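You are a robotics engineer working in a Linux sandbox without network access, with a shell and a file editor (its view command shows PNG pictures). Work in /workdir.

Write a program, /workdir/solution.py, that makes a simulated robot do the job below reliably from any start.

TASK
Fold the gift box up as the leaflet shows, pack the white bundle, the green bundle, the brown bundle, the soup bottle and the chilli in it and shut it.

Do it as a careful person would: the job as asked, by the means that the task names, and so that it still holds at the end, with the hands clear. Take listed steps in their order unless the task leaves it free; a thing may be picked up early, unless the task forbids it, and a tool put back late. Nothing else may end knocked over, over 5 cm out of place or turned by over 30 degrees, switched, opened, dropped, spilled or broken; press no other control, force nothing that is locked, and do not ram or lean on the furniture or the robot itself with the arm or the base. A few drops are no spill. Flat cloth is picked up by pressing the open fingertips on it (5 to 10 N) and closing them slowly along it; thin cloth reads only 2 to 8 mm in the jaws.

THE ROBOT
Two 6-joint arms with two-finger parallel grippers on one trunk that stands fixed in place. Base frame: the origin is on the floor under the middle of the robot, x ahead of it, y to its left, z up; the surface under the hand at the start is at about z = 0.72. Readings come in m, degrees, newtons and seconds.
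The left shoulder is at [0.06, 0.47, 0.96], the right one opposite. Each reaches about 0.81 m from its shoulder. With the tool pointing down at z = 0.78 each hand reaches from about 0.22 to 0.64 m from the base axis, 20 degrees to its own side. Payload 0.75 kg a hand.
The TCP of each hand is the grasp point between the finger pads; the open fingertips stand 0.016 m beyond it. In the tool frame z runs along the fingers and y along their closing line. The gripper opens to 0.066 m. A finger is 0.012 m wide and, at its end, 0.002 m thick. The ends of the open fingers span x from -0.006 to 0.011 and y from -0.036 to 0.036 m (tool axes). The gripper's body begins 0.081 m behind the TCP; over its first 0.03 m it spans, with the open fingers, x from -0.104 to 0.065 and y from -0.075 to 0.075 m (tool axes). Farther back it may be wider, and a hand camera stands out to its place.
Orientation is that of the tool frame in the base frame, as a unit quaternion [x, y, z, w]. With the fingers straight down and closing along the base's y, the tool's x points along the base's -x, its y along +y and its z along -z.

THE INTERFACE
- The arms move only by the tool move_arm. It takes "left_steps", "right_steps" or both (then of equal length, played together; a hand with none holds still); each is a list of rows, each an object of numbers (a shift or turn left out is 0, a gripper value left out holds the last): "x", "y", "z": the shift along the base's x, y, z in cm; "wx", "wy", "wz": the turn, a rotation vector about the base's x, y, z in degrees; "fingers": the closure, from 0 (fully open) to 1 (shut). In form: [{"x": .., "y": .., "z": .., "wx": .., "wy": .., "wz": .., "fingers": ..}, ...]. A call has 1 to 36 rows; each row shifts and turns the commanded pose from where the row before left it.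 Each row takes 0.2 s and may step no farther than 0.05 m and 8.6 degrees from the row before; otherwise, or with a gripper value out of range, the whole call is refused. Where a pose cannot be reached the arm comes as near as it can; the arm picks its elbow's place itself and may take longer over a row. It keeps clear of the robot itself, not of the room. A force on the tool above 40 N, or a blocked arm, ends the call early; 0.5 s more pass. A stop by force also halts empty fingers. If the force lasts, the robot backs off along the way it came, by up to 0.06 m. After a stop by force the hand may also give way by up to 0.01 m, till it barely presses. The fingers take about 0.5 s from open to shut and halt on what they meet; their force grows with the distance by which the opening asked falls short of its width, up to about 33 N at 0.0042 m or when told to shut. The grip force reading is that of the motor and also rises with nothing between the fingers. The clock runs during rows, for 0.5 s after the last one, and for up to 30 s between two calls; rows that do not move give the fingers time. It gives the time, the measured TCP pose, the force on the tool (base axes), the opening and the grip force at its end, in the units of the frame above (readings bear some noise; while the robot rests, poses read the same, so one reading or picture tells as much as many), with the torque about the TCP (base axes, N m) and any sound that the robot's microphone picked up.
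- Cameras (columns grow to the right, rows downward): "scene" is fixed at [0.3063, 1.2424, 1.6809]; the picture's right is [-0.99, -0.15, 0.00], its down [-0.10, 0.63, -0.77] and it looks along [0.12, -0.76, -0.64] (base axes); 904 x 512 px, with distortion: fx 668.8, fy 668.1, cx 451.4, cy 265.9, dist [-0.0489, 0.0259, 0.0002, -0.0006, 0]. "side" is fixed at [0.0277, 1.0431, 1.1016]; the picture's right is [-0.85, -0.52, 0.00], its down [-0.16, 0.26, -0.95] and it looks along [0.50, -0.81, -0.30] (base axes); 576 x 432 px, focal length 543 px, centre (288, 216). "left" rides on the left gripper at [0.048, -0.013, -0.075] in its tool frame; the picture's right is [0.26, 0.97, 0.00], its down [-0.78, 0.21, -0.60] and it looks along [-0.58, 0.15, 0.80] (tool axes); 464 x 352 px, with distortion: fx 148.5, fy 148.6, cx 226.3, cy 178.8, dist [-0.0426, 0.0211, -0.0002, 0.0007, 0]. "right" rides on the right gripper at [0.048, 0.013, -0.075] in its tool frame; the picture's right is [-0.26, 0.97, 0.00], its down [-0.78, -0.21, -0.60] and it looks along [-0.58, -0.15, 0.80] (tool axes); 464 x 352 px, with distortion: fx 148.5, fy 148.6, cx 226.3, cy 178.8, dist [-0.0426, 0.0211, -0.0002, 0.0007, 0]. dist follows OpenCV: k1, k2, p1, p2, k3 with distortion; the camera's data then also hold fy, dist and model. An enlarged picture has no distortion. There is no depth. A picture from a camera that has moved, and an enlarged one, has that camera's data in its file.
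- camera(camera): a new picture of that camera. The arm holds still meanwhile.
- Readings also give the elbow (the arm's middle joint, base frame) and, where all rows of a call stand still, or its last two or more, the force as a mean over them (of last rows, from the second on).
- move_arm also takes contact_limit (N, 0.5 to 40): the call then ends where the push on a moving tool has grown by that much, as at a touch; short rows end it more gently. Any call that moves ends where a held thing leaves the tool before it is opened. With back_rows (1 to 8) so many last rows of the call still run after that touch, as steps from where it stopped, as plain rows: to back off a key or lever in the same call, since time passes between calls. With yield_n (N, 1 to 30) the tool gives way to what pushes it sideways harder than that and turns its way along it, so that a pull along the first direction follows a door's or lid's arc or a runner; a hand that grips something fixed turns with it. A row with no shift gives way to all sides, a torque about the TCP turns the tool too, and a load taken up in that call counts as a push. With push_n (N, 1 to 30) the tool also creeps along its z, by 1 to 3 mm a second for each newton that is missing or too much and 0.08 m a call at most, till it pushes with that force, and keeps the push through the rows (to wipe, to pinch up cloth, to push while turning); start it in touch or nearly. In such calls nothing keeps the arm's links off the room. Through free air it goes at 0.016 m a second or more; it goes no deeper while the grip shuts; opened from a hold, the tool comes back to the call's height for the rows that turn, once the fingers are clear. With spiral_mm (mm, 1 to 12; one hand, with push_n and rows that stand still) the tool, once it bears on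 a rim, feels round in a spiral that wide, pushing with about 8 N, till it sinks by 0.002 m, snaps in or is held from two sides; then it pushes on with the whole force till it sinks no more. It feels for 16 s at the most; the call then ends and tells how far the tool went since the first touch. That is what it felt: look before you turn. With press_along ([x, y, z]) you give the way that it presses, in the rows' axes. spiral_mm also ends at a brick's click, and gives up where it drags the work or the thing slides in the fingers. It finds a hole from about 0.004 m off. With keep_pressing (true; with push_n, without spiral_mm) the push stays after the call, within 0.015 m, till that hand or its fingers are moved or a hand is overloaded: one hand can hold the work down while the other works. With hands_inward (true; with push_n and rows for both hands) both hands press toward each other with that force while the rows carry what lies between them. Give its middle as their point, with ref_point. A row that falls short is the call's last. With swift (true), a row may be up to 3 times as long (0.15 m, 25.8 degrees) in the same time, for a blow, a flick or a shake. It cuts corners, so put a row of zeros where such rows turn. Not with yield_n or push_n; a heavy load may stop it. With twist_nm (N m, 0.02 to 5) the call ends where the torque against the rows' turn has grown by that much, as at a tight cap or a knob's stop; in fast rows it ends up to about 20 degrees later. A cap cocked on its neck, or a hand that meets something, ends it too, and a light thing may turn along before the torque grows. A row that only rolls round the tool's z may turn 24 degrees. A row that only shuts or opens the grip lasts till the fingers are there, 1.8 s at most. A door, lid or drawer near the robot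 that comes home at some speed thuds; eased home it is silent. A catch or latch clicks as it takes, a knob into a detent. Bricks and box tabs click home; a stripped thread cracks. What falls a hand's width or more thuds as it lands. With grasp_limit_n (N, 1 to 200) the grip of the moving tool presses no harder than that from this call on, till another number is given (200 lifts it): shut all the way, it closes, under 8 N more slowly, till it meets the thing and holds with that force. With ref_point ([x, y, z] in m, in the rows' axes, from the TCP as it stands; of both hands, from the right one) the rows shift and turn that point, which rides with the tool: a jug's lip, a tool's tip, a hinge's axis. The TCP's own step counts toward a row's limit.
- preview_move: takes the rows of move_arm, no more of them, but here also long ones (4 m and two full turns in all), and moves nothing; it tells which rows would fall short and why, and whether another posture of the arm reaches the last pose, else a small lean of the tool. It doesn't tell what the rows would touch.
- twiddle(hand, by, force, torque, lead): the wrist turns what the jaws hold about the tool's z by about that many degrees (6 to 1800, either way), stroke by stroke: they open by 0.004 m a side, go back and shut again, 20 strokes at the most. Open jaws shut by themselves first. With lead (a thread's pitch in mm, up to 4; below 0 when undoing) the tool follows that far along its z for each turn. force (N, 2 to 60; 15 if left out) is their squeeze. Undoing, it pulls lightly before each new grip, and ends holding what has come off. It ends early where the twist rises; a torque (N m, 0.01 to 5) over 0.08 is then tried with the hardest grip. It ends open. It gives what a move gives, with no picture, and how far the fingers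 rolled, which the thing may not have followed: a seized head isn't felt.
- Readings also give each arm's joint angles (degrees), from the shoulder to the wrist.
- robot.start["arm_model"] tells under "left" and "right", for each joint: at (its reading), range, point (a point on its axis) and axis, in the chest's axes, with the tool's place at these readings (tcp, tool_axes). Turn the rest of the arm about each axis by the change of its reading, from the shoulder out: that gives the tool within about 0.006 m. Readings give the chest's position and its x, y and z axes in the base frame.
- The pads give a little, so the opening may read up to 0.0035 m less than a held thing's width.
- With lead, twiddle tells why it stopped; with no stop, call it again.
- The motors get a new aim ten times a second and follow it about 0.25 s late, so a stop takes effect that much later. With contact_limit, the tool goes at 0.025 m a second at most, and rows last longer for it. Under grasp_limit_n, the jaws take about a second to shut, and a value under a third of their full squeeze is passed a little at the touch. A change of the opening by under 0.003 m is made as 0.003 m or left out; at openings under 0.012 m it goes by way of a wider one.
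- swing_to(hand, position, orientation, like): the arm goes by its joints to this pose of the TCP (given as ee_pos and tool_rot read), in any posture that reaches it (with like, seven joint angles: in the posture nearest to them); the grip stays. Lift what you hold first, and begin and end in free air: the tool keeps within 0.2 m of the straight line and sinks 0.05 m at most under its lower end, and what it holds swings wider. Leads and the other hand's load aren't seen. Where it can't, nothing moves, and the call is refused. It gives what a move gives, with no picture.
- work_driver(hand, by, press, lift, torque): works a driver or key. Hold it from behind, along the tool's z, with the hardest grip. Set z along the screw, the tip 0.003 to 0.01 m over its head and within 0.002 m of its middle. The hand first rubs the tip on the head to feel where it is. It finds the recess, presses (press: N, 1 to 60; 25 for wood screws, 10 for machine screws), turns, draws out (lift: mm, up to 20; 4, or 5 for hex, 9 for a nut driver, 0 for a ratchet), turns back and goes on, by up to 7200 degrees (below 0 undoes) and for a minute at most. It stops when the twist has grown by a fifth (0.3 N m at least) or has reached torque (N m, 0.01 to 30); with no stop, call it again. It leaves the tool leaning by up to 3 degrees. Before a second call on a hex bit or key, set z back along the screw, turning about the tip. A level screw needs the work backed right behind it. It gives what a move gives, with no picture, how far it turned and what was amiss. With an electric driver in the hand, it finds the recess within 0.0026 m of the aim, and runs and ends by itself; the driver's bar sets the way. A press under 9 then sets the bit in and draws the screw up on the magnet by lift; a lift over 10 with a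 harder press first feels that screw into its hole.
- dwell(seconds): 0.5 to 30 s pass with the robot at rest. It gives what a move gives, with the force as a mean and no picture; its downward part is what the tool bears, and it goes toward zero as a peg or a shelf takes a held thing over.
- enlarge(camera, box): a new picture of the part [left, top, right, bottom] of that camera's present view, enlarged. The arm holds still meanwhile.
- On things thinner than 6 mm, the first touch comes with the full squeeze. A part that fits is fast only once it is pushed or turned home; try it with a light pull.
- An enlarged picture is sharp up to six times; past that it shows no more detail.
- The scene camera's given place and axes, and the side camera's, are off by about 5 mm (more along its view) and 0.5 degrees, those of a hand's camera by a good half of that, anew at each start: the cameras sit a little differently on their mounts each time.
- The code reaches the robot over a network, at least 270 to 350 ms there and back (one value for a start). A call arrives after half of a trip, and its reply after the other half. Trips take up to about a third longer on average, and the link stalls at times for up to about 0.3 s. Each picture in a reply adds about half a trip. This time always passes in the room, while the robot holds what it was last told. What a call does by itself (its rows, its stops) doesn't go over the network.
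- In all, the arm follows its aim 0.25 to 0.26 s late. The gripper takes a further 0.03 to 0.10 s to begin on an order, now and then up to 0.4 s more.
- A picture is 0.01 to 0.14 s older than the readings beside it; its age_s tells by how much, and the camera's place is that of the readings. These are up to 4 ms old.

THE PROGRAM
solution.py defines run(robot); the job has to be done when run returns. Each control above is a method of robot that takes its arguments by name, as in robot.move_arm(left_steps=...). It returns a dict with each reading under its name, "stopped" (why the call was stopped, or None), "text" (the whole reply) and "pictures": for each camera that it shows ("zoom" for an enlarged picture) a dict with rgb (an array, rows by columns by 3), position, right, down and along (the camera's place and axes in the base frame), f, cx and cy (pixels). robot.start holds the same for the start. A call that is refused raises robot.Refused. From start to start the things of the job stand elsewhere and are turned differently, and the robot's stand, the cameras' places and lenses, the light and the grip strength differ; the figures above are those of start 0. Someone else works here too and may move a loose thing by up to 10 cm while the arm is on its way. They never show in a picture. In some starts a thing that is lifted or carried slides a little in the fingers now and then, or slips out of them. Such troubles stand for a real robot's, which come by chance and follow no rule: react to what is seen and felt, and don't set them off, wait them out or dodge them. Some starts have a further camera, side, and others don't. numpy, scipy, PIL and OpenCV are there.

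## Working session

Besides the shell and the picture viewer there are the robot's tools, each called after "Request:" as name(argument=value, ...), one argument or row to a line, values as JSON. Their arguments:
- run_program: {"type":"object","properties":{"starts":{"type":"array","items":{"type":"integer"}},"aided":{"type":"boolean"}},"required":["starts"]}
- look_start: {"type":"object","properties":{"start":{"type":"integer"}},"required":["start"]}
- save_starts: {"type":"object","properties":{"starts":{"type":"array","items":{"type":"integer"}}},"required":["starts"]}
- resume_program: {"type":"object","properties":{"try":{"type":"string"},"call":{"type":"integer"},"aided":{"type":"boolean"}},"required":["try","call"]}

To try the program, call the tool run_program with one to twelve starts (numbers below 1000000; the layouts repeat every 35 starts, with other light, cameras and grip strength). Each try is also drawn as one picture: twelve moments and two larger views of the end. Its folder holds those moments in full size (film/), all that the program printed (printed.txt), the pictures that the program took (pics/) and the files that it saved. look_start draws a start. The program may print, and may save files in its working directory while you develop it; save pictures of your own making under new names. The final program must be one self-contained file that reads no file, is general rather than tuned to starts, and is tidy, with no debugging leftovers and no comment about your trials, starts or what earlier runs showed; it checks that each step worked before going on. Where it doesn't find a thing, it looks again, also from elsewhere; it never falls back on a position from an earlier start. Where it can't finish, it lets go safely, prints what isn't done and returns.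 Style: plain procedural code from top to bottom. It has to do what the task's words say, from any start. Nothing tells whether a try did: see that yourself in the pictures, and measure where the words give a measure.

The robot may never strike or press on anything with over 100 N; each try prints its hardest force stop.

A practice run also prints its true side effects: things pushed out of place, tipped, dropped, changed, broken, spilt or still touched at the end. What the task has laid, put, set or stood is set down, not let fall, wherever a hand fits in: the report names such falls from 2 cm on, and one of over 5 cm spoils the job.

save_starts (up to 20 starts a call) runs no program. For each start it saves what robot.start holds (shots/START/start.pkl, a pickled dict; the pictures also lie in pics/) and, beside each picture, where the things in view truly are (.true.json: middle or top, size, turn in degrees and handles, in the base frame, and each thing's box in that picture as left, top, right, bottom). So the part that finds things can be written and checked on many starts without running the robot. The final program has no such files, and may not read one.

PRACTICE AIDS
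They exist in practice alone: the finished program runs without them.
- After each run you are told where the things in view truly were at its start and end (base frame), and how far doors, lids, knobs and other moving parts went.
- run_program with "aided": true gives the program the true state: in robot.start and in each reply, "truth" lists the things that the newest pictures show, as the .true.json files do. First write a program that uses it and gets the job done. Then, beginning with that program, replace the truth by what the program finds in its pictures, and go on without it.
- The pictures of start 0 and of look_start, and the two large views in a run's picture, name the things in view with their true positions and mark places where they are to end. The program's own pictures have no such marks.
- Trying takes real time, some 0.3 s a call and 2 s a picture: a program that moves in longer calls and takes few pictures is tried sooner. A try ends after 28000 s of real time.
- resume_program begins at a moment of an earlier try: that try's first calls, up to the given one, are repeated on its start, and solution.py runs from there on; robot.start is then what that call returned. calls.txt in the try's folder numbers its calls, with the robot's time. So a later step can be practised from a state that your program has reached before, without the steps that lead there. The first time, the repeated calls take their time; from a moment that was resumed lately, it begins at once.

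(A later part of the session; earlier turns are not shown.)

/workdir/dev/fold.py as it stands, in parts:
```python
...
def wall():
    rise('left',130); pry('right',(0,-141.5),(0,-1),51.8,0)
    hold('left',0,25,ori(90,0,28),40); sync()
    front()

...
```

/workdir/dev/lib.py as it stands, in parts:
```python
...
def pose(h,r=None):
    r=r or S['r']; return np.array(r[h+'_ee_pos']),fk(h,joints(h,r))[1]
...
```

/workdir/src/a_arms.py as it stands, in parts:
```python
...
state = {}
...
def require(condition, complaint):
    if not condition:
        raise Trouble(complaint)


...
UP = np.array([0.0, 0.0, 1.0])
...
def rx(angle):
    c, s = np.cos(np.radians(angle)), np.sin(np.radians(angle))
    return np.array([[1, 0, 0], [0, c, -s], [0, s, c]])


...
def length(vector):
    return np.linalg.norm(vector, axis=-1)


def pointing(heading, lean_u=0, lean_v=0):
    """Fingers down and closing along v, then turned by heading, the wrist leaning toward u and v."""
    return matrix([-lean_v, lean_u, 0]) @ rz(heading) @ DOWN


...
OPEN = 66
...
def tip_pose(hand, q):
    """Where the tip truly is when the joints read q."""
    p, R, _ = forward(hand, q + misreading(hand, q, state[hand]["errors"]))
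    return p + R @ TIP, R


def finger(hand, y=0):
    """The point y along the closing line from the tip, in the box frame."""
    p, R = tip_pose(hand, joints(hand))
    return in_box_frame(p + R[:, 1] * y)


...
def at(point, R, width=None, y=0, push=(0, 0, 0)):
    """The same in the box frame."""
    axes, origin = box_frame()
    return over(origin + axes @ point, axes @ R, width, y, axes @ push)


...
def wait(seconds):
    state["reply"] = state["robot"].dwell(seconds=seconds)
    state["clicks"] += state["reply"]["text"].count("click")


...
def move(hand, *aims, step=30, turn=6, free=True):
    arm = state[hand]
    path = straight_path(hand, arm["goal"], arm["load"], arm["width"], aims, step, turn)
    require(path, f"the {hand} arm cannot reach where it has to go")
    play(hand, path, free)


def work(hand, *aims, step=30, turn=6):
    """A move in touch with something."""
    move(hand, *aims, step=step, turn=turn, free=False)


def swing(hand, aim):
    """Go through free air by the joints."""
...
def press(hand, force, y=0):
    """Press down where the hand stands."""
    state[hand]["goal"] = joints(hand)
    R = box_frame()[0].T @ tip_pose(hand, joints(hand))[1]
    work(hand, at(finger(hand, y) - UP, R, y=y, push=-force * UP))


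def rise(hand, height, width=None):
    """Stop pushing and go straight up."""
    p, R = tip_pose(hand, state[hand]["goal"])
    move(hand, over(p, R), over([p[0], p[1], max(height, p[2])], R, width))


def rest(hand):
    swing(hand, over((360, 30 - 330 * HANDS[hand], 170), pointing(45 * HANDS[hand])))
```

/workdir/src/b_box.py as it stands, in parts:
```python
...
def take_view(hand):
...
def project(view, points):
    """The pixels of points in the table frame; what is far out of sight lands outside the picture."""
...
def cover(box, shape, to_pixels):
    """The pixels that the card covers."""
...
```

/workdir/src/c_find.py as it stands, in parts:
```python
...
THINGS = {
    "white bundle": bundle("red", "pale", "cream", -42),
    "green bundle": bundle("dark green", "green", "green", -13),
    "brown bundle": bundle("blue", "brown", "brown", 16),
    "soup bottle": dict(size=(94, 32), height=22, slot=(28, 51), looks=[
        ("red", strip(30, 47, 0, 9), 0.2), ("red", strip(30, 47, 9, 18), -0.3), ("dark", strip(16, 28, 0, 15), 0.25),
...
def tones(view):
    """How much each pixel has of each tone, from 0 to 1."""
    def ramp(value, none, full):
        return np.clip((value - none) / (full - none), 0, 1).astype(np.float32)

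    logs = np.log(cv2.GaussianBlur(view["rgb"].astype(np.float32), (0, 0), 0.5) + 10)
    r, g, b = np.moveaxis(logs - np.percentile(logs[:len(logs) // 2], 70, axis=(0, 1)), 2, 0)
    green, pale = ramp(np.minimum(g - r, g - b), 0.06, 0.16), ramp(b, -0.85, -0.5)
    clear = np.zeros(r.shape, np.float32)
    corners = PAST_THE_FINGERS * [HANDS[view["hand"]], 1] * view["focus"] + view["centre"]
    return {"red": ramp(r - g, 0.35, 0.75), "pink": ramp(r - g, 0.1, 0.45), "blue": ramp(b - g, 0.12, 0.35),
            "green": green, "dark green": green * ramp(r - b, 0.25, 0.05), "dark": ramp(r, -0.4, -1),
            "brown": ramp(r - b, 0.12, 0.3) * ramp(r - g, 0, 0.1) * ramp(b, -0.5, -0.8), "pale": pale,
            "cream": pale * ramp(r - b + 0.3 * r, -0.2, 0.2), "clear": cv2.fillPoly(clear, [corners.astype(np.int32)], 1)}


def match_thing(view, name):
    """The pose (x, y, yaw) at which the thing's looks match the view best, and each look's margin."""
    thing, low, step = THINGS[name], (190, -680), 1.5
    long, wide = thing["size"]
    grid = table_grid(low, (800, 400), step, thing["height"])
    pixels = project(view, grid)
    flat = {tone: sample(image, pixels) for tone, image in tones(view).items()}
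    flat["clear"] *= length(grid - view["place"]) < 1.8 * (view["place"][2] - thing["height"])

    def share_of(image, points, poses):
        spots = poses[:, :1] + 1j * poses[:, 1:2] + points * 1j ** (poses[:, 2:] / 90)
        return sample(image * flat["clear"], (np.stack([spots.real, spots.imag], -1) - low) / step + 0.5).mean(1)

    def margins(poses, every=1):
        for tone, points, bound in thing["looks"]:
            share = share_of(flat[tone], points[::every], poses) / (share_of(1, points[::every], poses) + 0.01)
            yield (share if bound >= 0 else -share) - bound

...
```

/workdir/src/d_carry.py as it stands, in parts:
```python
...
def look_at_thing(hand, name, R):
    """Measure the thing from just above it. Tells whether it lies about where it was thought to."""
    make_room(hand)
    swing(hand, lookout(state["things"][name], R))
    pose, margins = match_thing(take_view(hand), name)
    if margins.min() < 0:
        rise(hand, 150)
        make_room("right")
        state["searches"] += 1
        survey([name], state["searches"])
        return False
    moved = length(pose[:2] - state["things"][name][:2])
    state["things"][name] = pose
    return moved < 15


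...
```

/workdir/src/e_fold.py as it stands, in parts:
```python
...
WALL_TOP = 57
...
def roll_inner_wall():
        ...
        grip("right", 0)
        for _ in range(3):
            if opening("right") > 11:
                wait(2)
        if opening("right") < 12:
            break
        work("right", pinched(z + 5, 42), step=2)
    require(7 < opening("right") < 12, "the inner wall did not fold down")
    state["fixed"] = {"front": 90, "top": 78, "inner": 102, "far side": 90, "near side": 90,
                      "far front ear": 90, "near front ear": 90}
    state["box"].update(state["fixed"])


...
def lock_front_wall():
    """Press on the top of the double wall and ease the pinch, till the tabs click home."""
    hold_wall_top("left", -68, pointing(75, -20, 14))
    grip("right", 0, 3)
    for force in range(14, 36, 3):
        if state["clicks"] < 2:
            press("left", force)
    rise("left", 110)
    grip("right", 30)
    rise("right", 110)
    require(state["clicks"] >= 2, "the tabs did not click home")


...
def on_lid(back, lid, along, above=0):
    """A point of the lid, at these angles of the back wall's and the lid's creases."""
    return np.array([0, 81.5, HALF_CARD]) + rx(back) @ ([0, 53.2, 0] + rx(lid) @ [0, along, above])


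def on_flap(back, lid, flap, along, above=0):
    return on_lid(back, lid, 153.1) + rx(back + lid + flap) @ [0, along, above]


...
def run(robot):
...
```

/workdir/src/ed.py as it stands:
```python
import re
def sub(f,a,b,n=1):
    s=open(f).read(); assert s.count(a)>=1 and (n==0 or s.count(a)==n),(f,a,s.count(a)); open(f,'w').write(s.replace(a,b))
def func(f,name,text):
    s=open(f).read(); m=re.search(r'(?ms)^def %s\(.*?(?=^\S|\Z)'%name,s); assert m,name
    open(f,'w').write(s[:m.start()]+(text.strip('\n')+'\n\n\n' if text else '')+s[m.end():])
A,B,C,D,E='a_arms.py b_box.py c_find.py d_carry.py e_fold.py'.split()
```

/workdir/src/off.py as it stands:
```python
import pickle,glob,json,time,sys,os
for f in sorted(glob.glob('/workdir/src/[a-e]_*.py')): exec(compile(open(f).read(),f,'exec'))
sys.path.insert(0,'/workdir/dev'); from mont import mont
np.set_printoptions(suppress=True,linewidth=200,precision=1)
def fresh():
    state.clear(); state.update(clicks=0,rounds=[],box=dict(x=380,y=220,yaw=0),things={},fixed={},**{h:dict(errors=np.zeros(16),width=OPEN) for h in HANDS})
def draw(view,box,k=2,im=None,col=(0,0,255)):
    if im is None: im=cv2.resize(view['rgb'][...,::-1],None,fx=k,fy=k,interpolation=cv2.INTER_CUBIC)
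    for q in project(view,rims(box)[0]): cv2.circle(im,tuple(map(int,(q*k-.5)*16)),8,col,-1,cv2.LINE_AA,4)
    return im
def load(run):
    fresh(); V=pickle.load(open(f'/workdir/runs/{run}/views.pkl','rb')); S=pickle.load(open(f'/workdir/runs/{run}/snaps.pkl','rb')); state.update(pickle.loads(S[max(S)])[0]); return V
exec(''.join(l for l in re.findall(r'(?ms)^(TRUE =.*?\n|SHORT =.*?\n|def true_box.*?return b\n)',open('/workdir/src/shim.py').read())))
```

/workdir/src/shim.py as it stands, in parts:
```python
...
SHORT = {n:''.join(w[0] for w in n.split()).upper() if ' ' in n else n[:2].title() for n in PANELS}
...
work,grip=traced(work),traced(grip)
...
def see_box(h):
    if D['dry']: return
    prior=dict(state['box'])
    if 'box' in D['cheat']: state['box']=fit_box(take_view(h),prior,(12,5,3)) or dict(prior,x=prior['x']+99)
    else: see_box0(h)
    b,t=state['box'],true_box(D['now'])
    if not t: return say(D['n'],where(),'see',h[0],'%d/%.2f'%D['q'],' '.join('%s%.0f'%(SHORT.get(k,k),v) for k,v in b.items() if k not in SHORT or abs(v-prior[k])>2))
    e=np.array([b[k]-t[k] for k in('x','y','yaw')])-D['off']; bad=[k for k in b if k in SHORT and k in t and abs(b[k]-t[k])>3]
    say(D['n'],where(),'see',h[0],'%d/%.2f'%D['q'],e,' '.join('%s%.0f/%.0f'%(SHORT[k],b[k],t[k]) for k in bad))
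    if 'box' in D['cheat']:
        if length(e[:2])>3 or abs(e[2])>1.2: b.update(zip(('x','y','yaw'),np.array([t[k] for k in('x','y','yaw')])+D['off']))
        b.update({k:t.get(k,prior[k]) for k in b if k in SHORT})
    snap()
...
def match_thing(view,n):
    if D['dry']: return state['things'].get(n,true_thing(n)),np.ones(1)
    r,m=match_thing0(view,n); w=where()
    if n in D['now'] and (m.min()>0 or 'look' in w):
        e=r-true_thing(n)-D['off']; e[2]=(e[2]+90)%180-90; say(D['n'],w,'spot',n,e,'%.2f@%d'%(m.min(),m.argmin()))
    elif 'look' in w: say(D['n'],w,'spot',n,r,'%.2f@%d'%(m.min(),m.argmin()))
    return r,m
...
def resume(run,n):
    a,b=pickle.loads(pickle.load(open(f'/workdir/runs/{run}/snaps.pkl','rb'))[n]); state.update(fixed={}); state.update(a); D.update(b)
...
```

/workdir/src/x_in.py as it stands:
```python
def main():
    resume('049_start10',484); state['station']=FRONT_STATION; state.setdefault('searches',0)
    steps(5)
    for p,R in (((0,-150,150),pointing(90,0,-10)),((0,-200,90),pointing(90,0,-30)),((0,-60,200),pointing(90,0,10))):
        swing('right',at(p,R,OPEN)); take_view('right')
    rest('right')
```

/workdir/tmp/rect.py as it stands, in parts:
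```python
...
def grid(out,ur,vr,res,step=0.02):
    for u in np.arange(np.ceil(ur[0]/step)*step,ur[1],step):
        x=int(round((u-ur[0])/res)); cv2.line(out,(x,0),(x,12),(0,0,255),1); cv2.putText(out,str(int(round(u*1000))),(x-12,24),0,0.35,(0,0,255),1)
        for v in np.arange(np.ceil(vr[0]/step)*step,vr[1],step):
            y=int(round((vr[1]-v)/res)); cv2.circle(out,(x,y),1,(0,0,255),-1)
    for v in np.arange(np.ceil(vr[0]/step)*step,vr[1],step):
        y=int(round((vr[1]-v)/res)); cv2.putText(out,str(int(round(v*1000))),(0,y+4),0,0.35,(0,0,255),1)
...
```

```bash
cd /workdir/src && cat t4.py | head -30; cat ../dev/mont.py | head -20; python3 - <<'EOF'
exec(open('/workdir/src/off.py').read())
V=load('062_start10'); ims=[]
for v in V:
    if v['n'] in (606,614,621,626,641,645):
        logs=np.log(v['rgb'].astype(np.float32)+10); print(v['n'],np.exp(np.percentile(logs[:176],70,axis=(0,1)))-10,np.exp(np.percentile(logs[:176],90,axis=(0,1)))-10); ims.append(v['rgb'][...,::-1])
cv2.imwrite('/workdir/tmp/m.png',np.vstack([np.hstack(ims[:3]),np.hstack(ims[3:])]))
EOF
```

```text
exec(open('/workdir/src/off.py').read())
from multiprocessing import Pool
cv2.setNumThreads(1)
def job(run):
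    V=load(run); out=[]
    for i,v in enumerate(V):
        if not v['tag'].startswith(('look_at','main','survey')): continue
        for n in THINGS:
            if n not in v['truth']: continue
            t=v['truth'][n]; c=np.array(t['centre'])*1000-720*UP; t0=time.time(); p,M=match_thing(v,n); m=-min(a for a,l in zip(M,THINGS[n]['looks']) if l[2] not in(0,-1))+(M[-1]<0); e=(p[:2]-c[:2]-v['off'][:2]); ya=(p[2]-t['yaw']+90)%180-90
            px=project(v,c+np.outer([-1,0,1],rz(t['yaw'])[:,0])*THINGS[n]['size'][0]/2); vis=length(c-v['place'])<1.6*(v['place'][2]-25) and ((px>2)&(px<[462,200])).all() and ((px[:,1]<135)|(abs(px[:,0]-226)<48)).all()
            out.append((run,i,n,m,length(e),0 if n=='chilli' else ya,vis,length(c-v['place']),time.time()-t0,n in v['now'],p,M))
    return out
pc=lambda a,q:np.percentile(a,q) if len(a) else None
if __name__=='__main__':
    R=sum(Pool(2).map(job,sys.argv[1:]),[]); pickle.dump(R,open('/workdir/tmp/spot.pkl','wb')); np.set_printoptions(precision=2)
    for n in THINGS:
        r=[x for x in R if x[2]==n]; good=[x for x in r if x[4]<18 and abs(x[5])<15]; bad=[x for x in r if not(x[4]<18 and abs(x[5])<15)]
        print(n,'near vis',pc([x[3] for x in good if x[6] and x[7]<260],[50,90,100]),'far vis',pc([x[3] for x in good if x[6] and x[7]>=260],[50,90,100]),'wrong',[('%.2f %s:%d'%(x[3],x[0][9:],x[1])) for x in sorted(bad,key=lambda x:x[3])[:4]],'missed vis',['%s:%d/%d'%(x[0][9:],x[1],x[7]) for x in bad if x[6]][:6],'yaw',pc([abs(x[5]) for x in good if x[3]<0],[50,90,100]),'t%.2f'%np.mean([x[8] for x in r]))

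        print('    min',np.percentile([x[11] for x in good if x[6]],5,axis=0),'med',np.median([x[11] for x in good if x[6]],0))
    ims=[]; C={}
    for n in THINGS:
        r=[x for x in R if x[2]==n]; ok=lambda x:x[4]<18 and abs(x[5])<15
        for x in sorted([x for x in r if not ok(x)],key=lambda x:x[3])[:3]+sorted([x for x in r if ok(x) and x[6]],key=lambda x:-x[3])[:3]:
            if x[0] not in C: C[x[0]]=load(x[0])
            v=C[x[0]][x[1]]; p=x[10]; g=table_grid((-100,-35),(100,35),1,THINGS[n]['height'])@rz(p[2]).T+[*p[:2],0]
            ims.append((sample(v['rgb'],project(v,g))[...,::-1],'%s %.2f d%d'%('ok' if ok(x) else 'NO',x[3],x[7])))
    mont([i for i,_ in ims],6,'/workdir/tmp/m.png',220,[l for _,l in ims])
import sys,glob,cv2,numpy as np
def mont(ims,cols,out,w=None,labels=None):
    w=w or ims[0].shape[1]; h=max(int(round(im.shape[0]*w/im.shape[1])) for im in ims)
    rows=(len(ims)+cols-1)//cols; W=np.zeros((rows*h,cols*w,3),np.uint8)
    for i,im in enumerate(ims):
        hh=int(round(im.shape[0]*w/im.shape[1])); im=cv2.resize(im,(w,hh),interpolation=cv2.INTER_AREA if w<im.shape[1] else cv2.INTER_CUBIC)
        if labels: cv2.putText(im,labels[i],(3,13),0,0.45,(0,0,0),3); cv2.putText(im,labels[i],(3,13),0,0.45,(0,255,255),1)
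        W[(i//cols)*h:(i//cols)*h+hh,(i%cols)*w:(i%cols+1)*w]=im
    cv2.imwrite(out,W)
if __name__=='__main__':
    cols=int(sys.argv[1]); w=int(sys.argv[2]); fs=sys.argv[3:]
    g=1.0
    if fs[0].startswith('g='): g=float(fs[0][2:]); fs=fs[1:]
    mont([(255*(cv2.imread(f)/255.)**g).astype(np.uint8) for f in fs],cols,'/workdir/tmp/m.png',w,[f.split('/')[-1][:-4] for f in fs])
606 [161. 183. 191.] [179. 203. 213.]
614 [174. 189. 182.] [184. 209. 219.]
621 [180. 196. 189.] [191. 215. 227.]
626 [184. 211. 222.] [188. 216. 227.]
641 [156. 170. 163.] [165. 184. 194.]
645 [165. 182. 188.] [192. 220. 232.]
```

View /workdir/tmp/m.png

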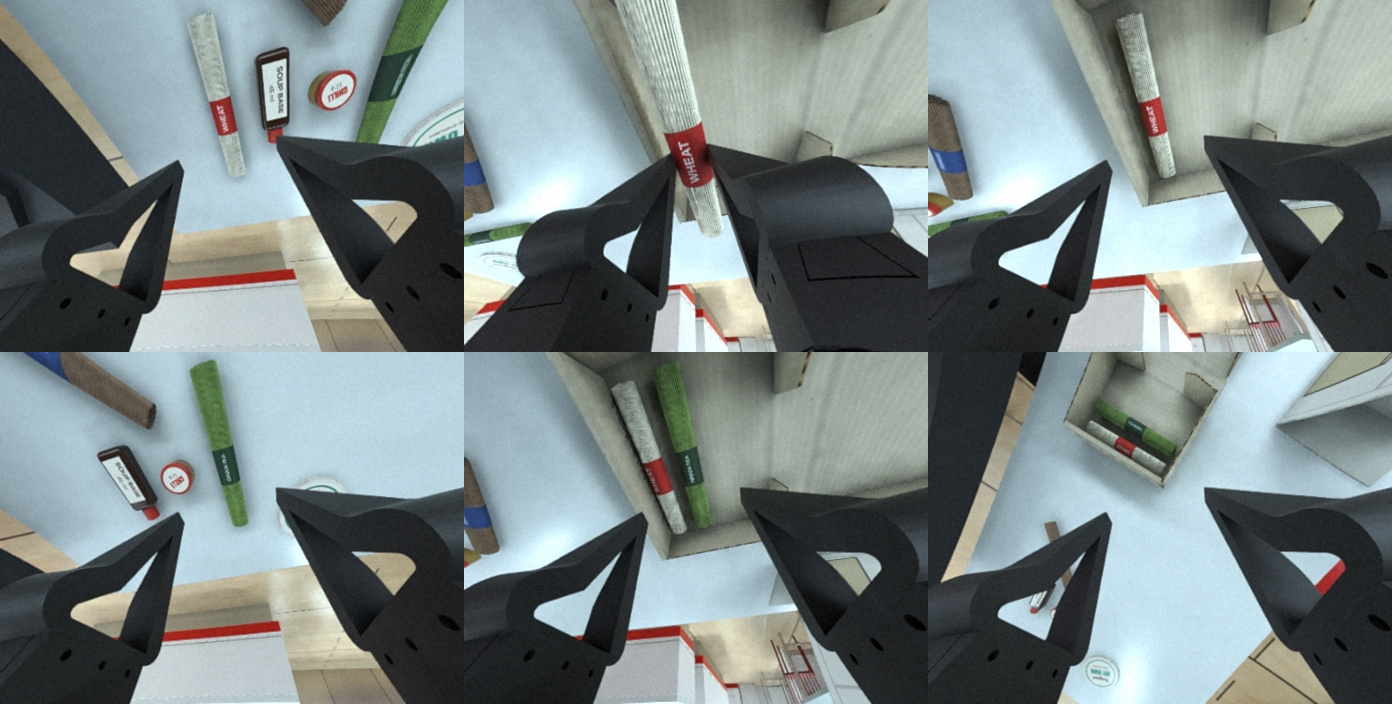

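```bash
cd /workdir/src && python3 - <<'EOF'
from ed import *
sub(C,'''    r, g, b = np.moveaxis(logs - np.percentile(logs[:len(logs) // 2], 70, axis=(0, 1)), 2, 0)
''','''    table = cover(state["box"], logs.shape[:2], lambda points: project(view, points)) < 0.5
    table[len(table) // 2:] = False
    r, g, b = np.moveaxis(logs - np.percentile(logs[table], 70, axis=0), 2, 0)
''')
sub(D,'''    if margins.min() < 0:
        rise''','''    moved = length(pose[:2] - state["things"][name][:2]) > 15
    if margins.min() < (0 if moved else -0.1):
        rise''')
sub(D,'''    moved = length(pose[:2] - state["things"][name][:2])
    state["things"][name] = pose
    return moved < 15''','''    state["things"][name] = pose
    return not moved''')
sub(E,'''    grip("right", 0, 3)
    for force in range(14, 36, 3):
        if state["clicks"] < 2:
            press("left", force)
''','''    for force, width, squeeze in ((12, 0, 3), (16, 0, 1), (20, 13, 1), (23, 0, 3), (26, 13, 1), (28, 0, 3), (31, 0, 1)):
        if state["clicks"] < 2:
            press("left", force)
            grip("right", width, squeeze)
''')
sub(E,'"top": 78, "inner": 102','"top": 80, "inner": 100')
sub('shim.py',"if k in SHORT and k in t and abs","if k in SHORT and k in t and k not in state['fixed'] and abs")
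EOF
python3 - <<'EOF'
exec(open('/workdir/src/off.py').read())
V=load('062_start10'); np.set_printoptions(precision=2)
for v in V:
    if v['n'] in (606,621,626,641,645,665,696):
        state['box']=v['prior']; n='white bundle' if v['n']<625 else 'green bundle'; print(v['n'],*match_thing(v,n))
EOF
./mk x_in.py
```

```text
606 [ 313. -521.   90.] [0.34 0.96 0.49 0.47 0.54 0.54 0.67 0.59 0.3 ]
621 [ 393. -106.    0.] [0.35 0.87 0.48 0.45 0.46 0.41 0.62 0.66 0.3 ]
626 [ 492.  -527.    89.5] [0.34 0.99 0.46 0.45 0.47 0.45 0.89 0.97 0.3 ]
641 [392.  -81.  179.5] [0.29 0.99 0.48 0.48 0.38 0.34 0.8  0.98 0.3 ]
645 [387.  -81.5 179.5] [0.2  0.99 0.44 0.48 0.41 0.44 0.84 0.94 0.3 ]
665 [386.5 -82.5   0.5] [0.29 0.99 0.48 0.47 0.33 0.37 0.8  0.98 0.3 ]
696 [390.5 -81.5   0. ] [0.32 0.99 0.47 0.48 0.31 0.38 0.8  0.98 0.3 ]
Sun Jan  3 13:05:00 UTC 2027
```

Request:
resume_program(
  try="049_start10",
  call=484,
  aided=true,
)

```text
start 10: the program ran to its end; ended at 1741 s after 271 calls; force stops 0; side effects: none; picture: runs/063_start10/film.png
truly, at the start (base frame, m): gift box middle [0.427, 0.309, 0.721], turned 25.0 degrees; white bundle middle [0.28, -0.221, 0.73], turned 15.0 degrees; gift box inside top [0.426, 0.31, 0.723], turned 25.0 degrees; green bundle middle [0.405, 0.035, 0.73], turned 3.0 degrees; brown bundle middle [0.552, 0.058, 0.73], turned -78.0 degrees; soup bottle middle [0.384, -0.113, 0.732], turned -160.0 degrees; chilli middle [0.536, -0.145, 0.733], turned 108.0 degrees; gift box left front ear middle [0.357, 0.157, 0.721], turned to -0.0 degrees (shut 90.0, open 0.0); gift box left side middle [0.311, 0.254, 0.721], turned to 0.0 degrees (shut 90.0, open 0.0); gift box front wall middle [0.473, 0.211, 0.721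], turned to -0.0 degrees (shut 90.0, open 0.0); gift box wall top middle [0.486, 0.184, 0.721], turned to -0.0 degrees (shut 90.0, open 0.0); gift box inner wall middle [0.498, 0.157, 0.721], turned to -0.0 degrees (shut 90.0, open 0.0); gift box left back ear middle [0.265, 0.351, 0.721], turned to 0.0 degrees (shut 90.0, open 0.0); gift box back wall middle [0.38, 0.407, 0.721], turned to -0.0 degrees (shut 90.0, open 0.0); gift box right front ear middle [0.588, 0.266, 0.721], turned to -0.0 degrees (shut 90.0, open 0.0); gift box right side middle [0.542, 0.363, 0.721], turned to 0.0 degrees (shut 90.0, open 0.0)
truly, at the end (base frame, m): gift box middle [0.395, -0.075, 0.721], turned -1.0 degrees; white bundle middle [0.395, -0.129, 0.734], turned -180.0 degrees; gift box inside top [0.395, -0.073, 0.723], turned -1.0 degrees; green bundle middle [0.397, -0.09, 0.733], turned 180.0 degrees; brown bundle middle [0.394, -0.061, 0.733], turned -1.0 degrees; soup bottle middle [0.425, -0.026, 0.735], turned -1.0 degrees; chilli middle [0.344, -0.022, 0.736], turned -74.0 degrees; gift box wall top middle [0.395, -0.153, 0.775], turned to 90.2 degrees (shut 90.0, open 0.0); gift box front wall middle [0.394, -0.157, 0.748], turned to 89.5 degrees (shut 90.0, open 0.0); gift box left front ear middle [0.322, -0.152, 0.748], turned to 89.6 degrees (shut 90.0, open 0.0); gift box inner wall middle [0.395, -0.149, 0.748], turned to 89.1 degrees (shut 90.0, open 0.0); gift box right front ear middle [0.467, -0.154, 0.748], turned to 89.6 degrees (shut 90.0, open 0.0); gift box left side middle [0.294, -0.074, 0.748], turned to 89.3 degrees (shut 90.0, open 0.0); gift box lid flap middle [0.396, -0.004, 0.924], turned to 53.6 degrees (shut 90.0, open 0.0); gift box right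 side middle [0.497, -0.076, 0.748], turned to 89.2 degrees (shut 90.0, open 0.0); gift box left lid wing middle [0.301, 0.008, 0.838], turned to 93.8 degrees (shut 90.0, open 0.0)
truly, parts that move: gift box left front ear turns from 90 (shut) to 0 (open) degrees: -0 at the start, -0 to 90.7 on the way, 89.6 at the end; gift box left side turns from 90 (shut) to 0 (open) degrees: 0 at the start, 0 to 90.1 on the way, 89.3 at the end; gift box front wall turns from 90 (shut) to 0 (open) degrees: -0 at the start, -0 to 90.5 on the way, 89.5 at the end; gift box wall top turns from 90 (shut) to 0 (open) degrees: -0 at the start, -0 to 97.8 on the way, 90.2 at the end; gift box inner wall turns from 90 (shut) to 0 (open) degrees: -0 at the start, -0 to 109.5 on the way, 89.1 at the end; gift box left back ear turns from 90 (shut) to 0 (open) degrees: 0 at the start, 0 to 90.3 on the way, 89.6 at the end; gift box back wall turns from 90 (shut) to 0 (open) degrees: -0 at the start, -0.5 to 90.5 on the way, 70.8 at the end; gift box right front ear turns from 90 (shut) to 0 (open) degrees: -0 at the start, -0 to 91.4 on the way, 89.6 at the end
```

```bash
cd /workdir; N=220 dev/last | sed -n '/== lock/,/== raise/p;/== pack/,$p' | cut -c1-130
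```

```text
== lock_front_wall 493 t1160
497 hold_wall:4 see l 242/0.98 [ 0.1 -0.6 -0.4] 
499 hold_wall:6 L(-67 -80 58.6) e(1 -1 5) f(0 -1 -7) w0.0 [382,-3,2,t0] To72 In109
500 hold_wall:8 L(-67 -80 58.5) e(0 0 1) f(0 0 -10) w0.0 
501 lock_fron:5 L(-67 -79 58.5) e(0 0 1) f(0 -1 -13) w0.0 In108
502 lock_fron:6 R(61 -78 10.1) e(5 -1 2) f(0 1 -3) w8.4 
503 lock_fron:5 L(-66 -79 58.5) e(0 0 1) f(0 -1 -17) w0.0 
504 lock_fron:6 R(61 -78 10.1) e(5 -1 2) f(0 1 -3) w8.4 
505 lock_fron:5 L(-66 -78 58.4) e(0 0 1) f(0 -1 -21) w0.0 
506 ! ['heard: click, click']
506 lock_fron:6 R(61 -78 9.8) e(5 -1 1) f(0 1 -2) w13.3 To90 In89
508 lock_fron:8 R(62 -78 9.6) e(5 -1 1) f(0 1 -2) w30.4 
== raise_wings_and_flap 509 t1188
== pack_things 603 t1414
603 plan right white bundle [ 316. -523.  270.] [270.   0.   0.] [ 391. -107.  360.]
607 look_at_t:4 spot white bundle [-4.9  1.2 -0.5] 0.30@8
611 take:9 R(-78 -457 7.4) e(-2 -1 -2) f(0 1 6) w22.6 [389,-63,0,t0] Fl68
615 bring:25 see r 61/0.91 [ 1.  -0.9 -0.5] 
618 set_down:6 R(1 -42 11.5) e(1 0 -1) f(0 1 0) w29.6 [389,-68,0,t0]
622 look_at_t:4 spot white bundle [0.6 0.2 0. ] 0.30@8
624 bring:32 see r 100/1.00 [-0.2 -1.3 -0.4] 
624 plan right green bundle [ 492. -528.  270.] [270.   0.   0.] [392. -83. 360.]
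627 look_at_t:4 spot green bundle [-5.4 -0.8 -0.5] 0.30@8
631 take:9 R(105 -453 8.3) e(1 3 -1) f(-1 0 1) w22.6 
635 bring:25 see r 59/0.92 [-0.8 -1.8 -0.6] 
638 set_down:6 R(2 -11 12.4) e(2 2 0) f(0 0 0) w29.6 
642 look_at_t:4 spot green bundle [0.1 0.2 0. ] 0.30@0
644 bring:32 see r 92/0.98 [-1.  -1.3 -0.4] 
644 plan right brown bundle [ 374. -400.  135.] [315.   0.   0.] [391. -54. 360.]
647 look_at_t:4 spot brown bundle [-3.4 -0.3 -1. ] 0.30@8
651 take:9 R(-18 -333 7.7) e(0 0 -1) f(0 0 2) w22.6 
655 bring:25 see r 63/0.95 [-1.4 -1.8 -0.5] 
658 set_down:6 R(1 17 12.2) e(1 1 0) f(0 0 0) w29.6 
662 look_at_t:4 spot brown bundle [ 0.6 -1.8 -0.5] 0.30@8
664 bring:32 see r 92/0.98 [-0.7 -1.6 -0.5] 
664 plan right soup bottle [ 374. -518.  270.] [270.   0.   0.] [420. -20. 359.]
668 look_at_t:4 spot soup bottle [-4.9  0.2  0. ] 0.29@1
672 take:9 R(-17 -448 7.9) e(-1 3 -1) f(0 -1 3) w31.6 
676 bring:25 see r 63/1.00 [-1.3 -2.1 -0.7] 
679 set_down:6 R(29 52 11.9) e(1 1 0) f(0 0 0) w38.6 
683 look_at_t:4 spot soup bottle [ 0.6 -0.3  1. ] 0.26@1
685 bring:32 see r 102/1.00 [-0.8 -1.5 -0.5] FBE79/82
685 plan right chilli [ 432. -519.    0.] [0 0 0] [339. -19.  90.]
689 look_at_t:4 spot chilli [-5.6  0.2  0. ] 0.20@2
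693 take:9 R(45 -451 7.9) e(1 1 -1) f(0 0 2) w33.9 
697 bring:25 see r 93/0.97 [ 0.1  0.9 -0.3] 
700 set_down:6 R(-53 52 12.7) e(0 1 1) f(0 0 -1) w40.9 
704 look_at_t:4 spot chilli [0.4 0.7 0. ] 0.14@2
706 bring:32 see r 158/0.98 [0.5 1.2 0.1] FBE87/82
== lift_lid 706 t1611
710 hold_wall:4 see r 184/0.99 [ 0.1 -0.1 -0.4] FBE87/82
712 hold_wall:6 R(0 -77 57.7) e(0 2 4) f(1 1 -8) w0.0 [390,-68,0,t0]
713 hold_wall:8 R(0 -77 57.6) e(0 0 1) f(0 0 -11) w0.0 
716 lift_lid:7 see l 115/0.98 [-0.8  0.1 -0.5] 
718 lift_lid:9 L(-1 297 20.3) e(-1 0 -1) f(-1 0 0) w1.7 Fl64
719 lift_lid:10 L(1 202 178.7) e(1 -1 1) f(0 0 -1) w1.7 [390,-67,-1,t0] Li19 Fl63 Ba36
720 lift_lid:11 L(2 279 91.3) e(2 0 2) f(0 0 -2) w1.7 Li6 Fl64 Ba15
721 lift_lid:13 L(1 279 91.0) e(1 0 1) f(0 0 -1) w50.5 Li4 Ba11
725 lift_lid:23 L(3 31 139.8) e(3 -2 4) f(1 -1 -2) w0.0 [391,-67,-1,t0] Li32 Ba91
== shut_lid 725 t1659
726 lower:1 L(0 60 78.3) e(0 -1 6) f(1 -3 -4) w66.1 Ba90 Li45 FBE90
728 lower:1 L(2 54 72.1) e(2 -4 6) f(0 -1 -5) w66.1 [391,-70,-1,t0] Li57 NBE90
730 shut_lid:14 R(-1 -64 65.6) e(-1 2 2) f(0 0 -1) w0.0 Ba88 Li64 Fl103
731 lower:1 L(3 51 70.3) e(3 -4 11) f(0 -1 -7) w65.8 [393,-73,-1,t0] Ba90 Li66 Fl107
732 shut_lid:17 R(-2 -86 62.0) e(-2 -1 -3) f(0 0 2) w0.0 Ba89 Li70 Fl83
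734 lower:1 L(2 53 58.7) e(2 -2 5) f(0 -1 -5) w66.1 [395,-75,-1,t0] Li84 Fl53 NS89
735 shut_lid:20 L(3 53 58.6) e(3 -2 5) f(0 -1 -8) w66.1 Li85 Fl52
741 shut_lid:24 see r 89/0.78 [ 0.7 -1.   0. ] NW98/94 Fl88/54 Ba86/51 Li90/48
744 shut_lid:24 see r 98/0.80 [-1.2 -1.2  0.2] NW98/94 Fl88/54 Ba85/51 Li89/48
DONE 755 t1741 {'x': 395, 'y': -75, 'yaw': -1, 'Fr': 90, 'To': 90, 'In': 89, 'Fl': 54, 'FS': 89, 'FFE': 90, 'NS': 89, 'NFE': 90, '
```

```bash
cd /workdir/src && python3 - <<'EOF'
from ed import *
func(E,'shut_lid','''
def felt_lid():
    """The lid's angle, from the height of the left finger that bears on it."""
    return 91 - np.degrees(np.arcsin(np.clip((finger("left", -OPEN / 2)[2] - WALL_TOP) / 61, -1, 1)))


def lower_lid(first, last, force):
    """One left finger backs the box and one lowers the lid, as hard as it takes. Gives that force."""
    def astride(lid):
        return at(on_lid(89, lid, 61, -2), pointing(0, 0, min(45, 98 - lid)), OPEN, -OPEN / 2, push=-force * UP)

    work("left", *map(astride, np.linspace(first, last, 2 + abs(last - first) // 3)), step=8)
    while felt_lid() < last - 1.5 and force < 14:
        force += min(3, 0.6 * (last - felt_lid()))
        work("left", astride(last))
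    return force


def shut_lid():
    """Lower the lid step by step, while the right hand bends the flap in past the front wall."""
    R = pointing(0, 0, -35)

    def bending(lid, flap):
        along, force = np.interp(lid, [70, 80], [32, 19]), np.interp(flap, [70, 106], [0, 1.5])
        return at(on_flap(89, lid, flap, along, -3), R, push=force * rx(89 + lid + flap) @ UP)

    force = lower_lid(42, 52, 1.5)
    press("right", 0)
    move("right", at((0, -85, 66), R), at((0, -150, 90), R))
    lid = 52
    for flap in (107, 115, 122):
        force = lower_lid(lid, 62, min(force, 4))
        move("right", at((0, -150, 150), R), bending(62, 0))
        work("right", *[bending(62, angle) for angle in np.linspace(0, flap, 14)], step=6)
        for lid in range(65, 81, 3):
            work("right", bending(min(lid, felt_lid() + 4), flap), step=4)
            force = lower_lid(lid - 3, lid, force)
        work("right", at((0, -88, 68), R), step=4)
        move("right", at((0, -150, 120), R))
        lid = 92
        force = lower_lid(80, lid, min(force, 5))
        if felt_lid() > 89:
            break
    tucked = felt_lid() > 89
    rise("left", 120)
    rest("left")
    rest("right")
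    require(tucked, "the lid's flap did not go in")
''')
sub(E,'''    for force, width, squeeze in ((12, 0, 3), (16, 0, 1), (20, 13, 1), (23, 0, 3), (26, 13, 1), (28, 0, 3), (31, 0, 1)):
        if state["clicks"] < 2:
            press("left", force)
            grip("right", width, squeeze)
''','''    for force in (20, 24, 28):
        grip("right", 0, 3)
        press("left", force)
        grip("right", 13, 3)
        if state["clicks"] >= 2:
            break
        press("left", 6)
        grip("right", 0)
''')
EOF
cat > x_in.py <<'EOF'
def main():
    resume('063_start10',725)
    shut_lid()
    for p,R in (((0,-150,150),pointing(90,0,-10)),((0,-200,90),pointing(90,0,-30)),((0,-60,200),pointing(90,0,10))):
        swing('right',at(p,R,OPEN)); take_view('right')
    rest('right'); wait(20)
EOF
./mk x_in.py
```

```text
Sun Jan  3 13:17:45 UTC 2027
```

Request:
resume_program(
  try="063_start10",
  call=725,
  aided=true,
)

```text
start 10: the program ran to its end; ended at 1763 s after 37 calls; force stops 0; side effects: none; picture: runs/064_start10/film.png
truly, at the start (base frame, m): gift box middle [0.427, 0.309, 0.721], turned 25.0 degrees; white bundle middle [0.28, -0.221, 0.73], turned 15.0 degrees; gift box inside top [0.426, 0.31, 0.723], turned 25.0 degrees; green bundle middle [0.405, 0.035, 0.73], turned 3.0 degrees; brown bundle middle [0.552, 0.058, 0.73], turned -78.0 degrees; soup bottle middle [0.384, -0.113, 0.732], turned -160.0 degrees; chilli middle [0.536, -0.145, 0.733], turned 108.0 degrees; gift box left front ear middle [0.357, 0.157, 0.721], turned to -0.0 degrees (shut 90.0, open 0.0); gift box left side middle [0.311, 0.254, 0.721], turned to 0.0 degrees (shut 90.0, open 0.0); gift box front wall middle [0.473, 0.211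, 0.721], turned to -0.0 degrees (shut 90.0, open 0.0); gift box wall top middle [0.486, 0.184, 0.721], turned to -0.0 degrees (shut 90.0, open 0.0); gift box inner wall middle [0.498, 0.157, 0.721], turned to -0.0 degrees (shut 90.0, open 0.0); gift box left back ear middle [0.265, 0.351, 0.721], turned to 0.0 degrees (shut 90.0, open 0.0); gift box back wall middle [0.38, 0.407, 0.721], turned to -0.0 degrees (shut 90.0, open 0.0); gift box right front ear middle [0.588, 0.266, 0.721], turned to -0.0 degrees (shut 90.0, open 0.0); gift box right side middle [0.542, 0.363, 0.721], turned to 0.0 degrees (shut 90.0, open 0.0)
truly, at the end (base frame, m): gift box middle [0.391, -0.067, 0.721], turned -1.0 degrees; gift box inside top [0.391, -0.065, 0.723], turned -1.0 degrees; gift box wall top middle [0.39, -0.146, 0.775], turned to 90.2 degrees (shut 90.0, open 0.0); gift box front wall middle [0.39, -0.149, 0.748], turned to 89.5 degrees (shut 90.0, open 0.0); gift box lid flap middle [0.39, -0.137, 0.759], turned to 89.3 degrees (shut 90.0, open 0.0); gift box inner wall middle [0.39, -0.142, 0.748], turned to 89.1 degrees (shut 90.0, open 0.0); gift box left front ear middle [0.317, -0.145, 0.748], turned to 89.6 degrees (shut 90.0, open 0.0); gift box right front ear middle [0.462, -0.146, 0.748], turned to 89.6 degrees (shut 90.0, open 0.0); gift box lid middle [0.391, -0.06, 0.778], turned to 89.9 degrees (shut 90.0, open 0.0); gift box left lid wing middle [0.295, -0.063, 0.758], turned to 93.8 degrees (shut 90.0, open 0.0); gift box left side middle [0.289, -0.066, 0.748], turned to 89.3 degrees (shut 90.0, open 0.0); gift box right lid wing middle [0.487, -0.065, 0.758], turned to 92.5 degrees (shut 90.0, open 0.0); gift box right side middle [0.492, -0.068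, 0.748], turned to 89.3 degrees (shut 90.0, open 0.0); gift box left back ear middle [0.319, 0.012, 0.748], turned to 89.4 degrees (shut 90.0, open 0.0); gift box back wall middle [0.391, 0.016, 0.748], turned to 87.4 degrees (shut 90.0, open 0.0); gift box right back ear middle [0.464, 0.011, 0.748], turned to 89.4 degrees (shut 90.0, open 0.0)
truly, parts that move: gift box left front ear turns from 90 (shut) to 0 (open) degrees: -0 at the start, -0 to 90.7 on the way, 89.6 at the end; gift box left side turns from 90 (shut) to 0 (open) degrees: 0 at the start, 0 to 90.1 on the way, 89.3 at the end; gift box front wall turns from 90 (shut) to 0 (open) degrees: -0 at the start, -0 to 90.5 on the way, 89.5 at the end; gift box wall top turns from 90 (shut) to 0 (open) degrees: -0 at the start, -0 to 97.8 on the way, 90.2 at the end; gift box inner wall turns from 90 (shut) to 0 (open) degrees: -0 at the start, -0 to 109.5 on the way, 89.1 at the end; gift box left back ear turns from 90 (shut) to 0 (open) degrees: 0 at the start, 0 to 90 on the way, 89.4 at the end; gift box back wall turns from 90 (shut) to 0 (open) degrees: -0 at the start, -0.5 to 90.5 on the way, 87.4 at the end; gift box right front ear turns from 90 (shut) to 0 (open) degrees: -0 at the start, -0 to 91.4 on the way, 89.6 at the end
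```

```bash
cd /workdir; N=80 dev/last | cut -c1-130
```

```text
/workdir/runs/064_start10
726 lower_lid:5 L(3 61 73.4) e(3 1 2) f(1 -3 -4) w66.1 [391,-67,-1,t0] Fr90 To90 In89 Ba90 Li48 Fl64 FBE90 FFE90 FW92 NBE90 NFE90 
727 lower_lid:8 L(3 61 72.3) e(3 1 1) f(1 -2 -4) w66.1 Li49
728 shut_lid:9 R(0 -77 57.9) e(0 0 1) f(1 1 -1) w0.0 
730 lower_lid:5 L(4 58 66.0) e(4 1 -1) f(0 0 -2) w66.1 Li60 FS89
732 shut_lid:15 R(0 -62 97.8) e(0 -1 0) f(0 2 0) w0.0 Li62 Fl104
733 shut_lid:17 R(0 -62 91.1) e(0 1 0) f(0 1 0) w0.0 Ba89 Li64 Fl106
734 lower_lid:5 L(3 58 64.2) e(3 1 -1) f(1 -1 -2) w66.1 Ba90
735 shut_lid:17 R(-1 -63 84.0) e(-1 2 1) f(0 0 0) w0.0 Ba89 Li67
736 lower_lid:5 L(3 57 63.2) e(3 2 -1) f(-1 0 -1) w66.1 Ba90 Fl107
737 shut_lid:17 R(-1 -64 77.5) e(-1 2 1) f(-1 0 1) w0.0 Ba89 Li70 Fl106
738 lower_lid:5 L(3 57 61.4) e(3 2 -1) f(0 -1 -2) w66.1 Ba90 Fl105
739 shut_lid:17 R(-2 -67 72.0) e(-2 0 -1) f(1 2 0) w0.0 Ba89 Li73 Fl104
740 lower_lid:5 L(3 57 60.8) e(3 2 0) f(0 -1 -2) w65.8 Ba90
741 shut_lid:17 R(-1 -67 68.7) e(-1 1 0) f(1 2 -1) w0.0 Ba89 Li74
742 lower_lid:5 L(3 56 60.6) e(3 2 1) f(1 -2 -4) w65.8 Ba90 Fl106
743 shut_lid:17 R(-1 -68 64.9) e(-1 1 0) f(1 2 0) w0.0 Li76
744 lower_lid:5 L(3 56 59.5) e(3 1 1) f(1 -1 -4) w65.8 Li77 Fl105
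745 shut_lid:19 R(0 -87 67.1) e(0 1 -1) f(0 -1 0) w0.0 Li78 Fl97
747 lower_lid:5 L(3 55 52.6) e(3 1 0) f(0 -1 -4) w65.8 Li90 Fl90 NS89
DONE 762 t1763 {'x': 391, 'y': -67, 'yaw': -1, 'Fr': 90, 'To': 90, 'In': 89, 'Li': 90, 'Fl': 89, 'FS': 89, 'FFE': 90, 'FW': 92, 'N
```

```bash
cd /workdir/src; python3 - <<'EOF'
exec(open('/workdir/src/off.py').read())
ims=[v['rgb'][...,::-1] for v in load('064_start10')]+[v['rgb'][...,::-1] for v in load('063_start10')[-1:]]
f=sorted(glob.glob('/workdir/runs/064_start10/film/*'))[-1]; im=cv2.imread(f); print(im.shape)
ims.append(cv2.resize(im[100:400,100:890],(928,352)))
cv2.imwrite('/workdir/tmp/m.png',np.vstack([np.hstack(ims[:3]),np.hstack(ims[3:])]))
EOF
```

```text
(400, 640, 3)
```

View /workdir/tmp/m.png

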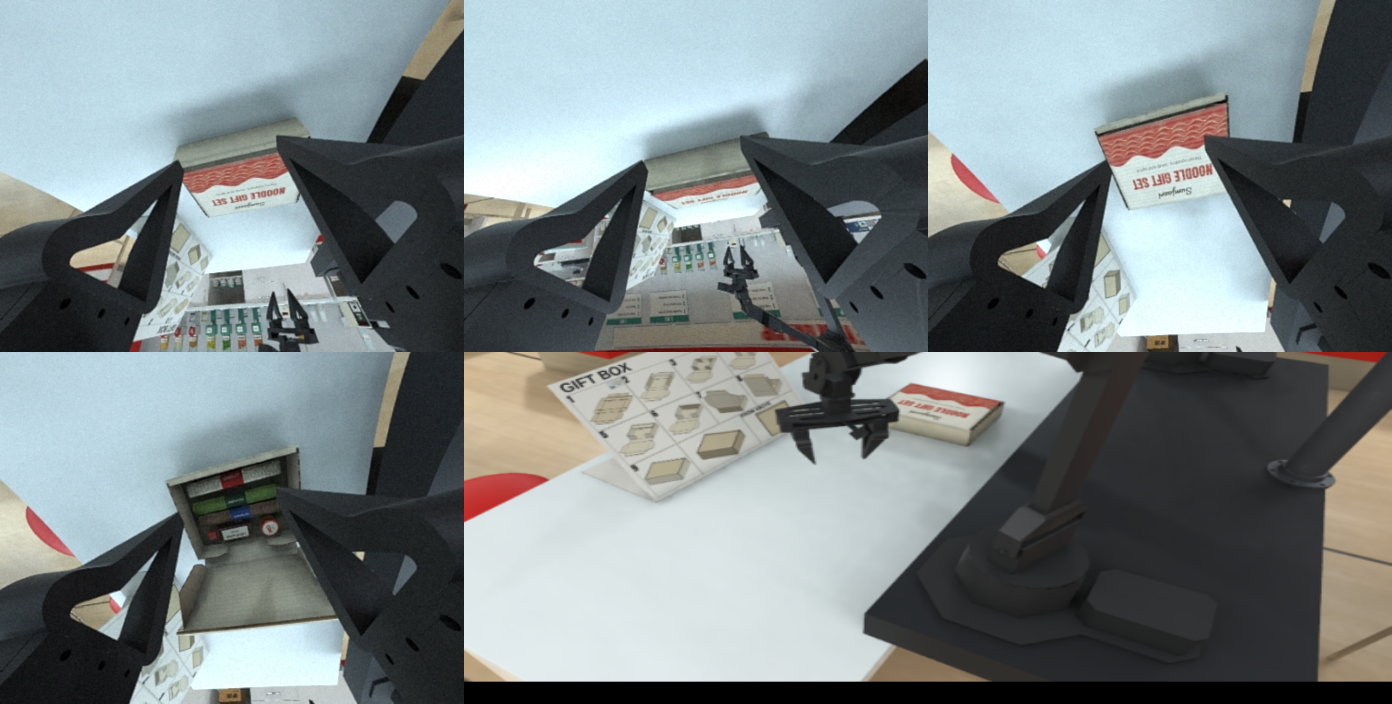

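```bash
cd /workdir; ls pics tmp | head -30; ls runs/00[1-4]*/pics | head -20; python3 - <<'EOF'
exec(open('/workdir/src/off.py').read())
src=open('/workdir/src/c_find.py').read().replace('def match_thing(view, name):','def match_thing(view, name, lifted=0):').replace('step, thing["height"])','step, thing["height"] + lifted)').replace('- thing["height"])','- grid[..., 2])')
exec(src); np.set_printoptions(precision=2)
for run in('062_start10','063_start10'):
  V=load(run); names=list(THINGS) if run[2]=='3' else ['white bundle']+['green bundle']*2
  for v,n in zip([v for v in V if v['tag']=='bring:25'],names):
    state['box']=v['prior']; p,m=match_thing(v,n,76); print(v['n'],n,p[:2]-tip_pose('right',v['joints'])[0][:2],p[2],m)
EOF
```

```text
pics:

tmp:
D.pkl
cals.pkl
leaf.png
log.pkl
m.png
m1.png
m2.png
out.txt
rec.pkl
rect.png
rect.py
sc0.png
sc1.png
spot.pkl
t.py
runs/002_start0/pics:
000_left.json
000_left.png
000_right.json
000_right.png
000_scene.json
000_scene.png
000_side.json
000_side.png
001_zoom.json
001_zoom.png
002_zoom.json
002_zoom.png
003_zoom.json
003_zoom.png
004_zoom.json
004_zoom.png
005_zoom.json
005_zoom.png
006_zoom.json
614 white bundle [0.17 0.5 ] 183.5 [0.31 0.99 0.48 0.45 0.51 0.52 0.67 0.51 0.09]
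634 green bundle [1.02 0.69] 180.5 [0.17 1.   0.43 0.41 0.33 0.28 0.71 0.99 0.04]
658 green bundle [-3.15  0.57] 0.0 [ 0.14  1.    0.47  0.44  0.23  0.28  0.7   1.   -0.05]
615 white bundle [ 1.4  -0.09] 4.0 [0.32 0.95 0.34 0.45 0.46 0.51 0.63 0.51 0.04]
635 green bundle [4.08 0.44] 180.5 [0.18 0.99 0.47 0.3  0.33 0.29 0.74 0.99 0.07]
655 brown bundle [1.17 0.34] 0.0 [0.39 0.97 0.33 0.47 0.38 0.44 0.64 0.92 0.02]
676 soup bottle [ 3.42 -0.96] 0.5 [0.49 0.29 0.51 0.55 0.3  0.82 0.33 0.3 ]
697 chilli [0.33 1.48] 0.0 [0.3  0.32 0.06 0.1  0.43 0.75 0.56 0.3 ]
```

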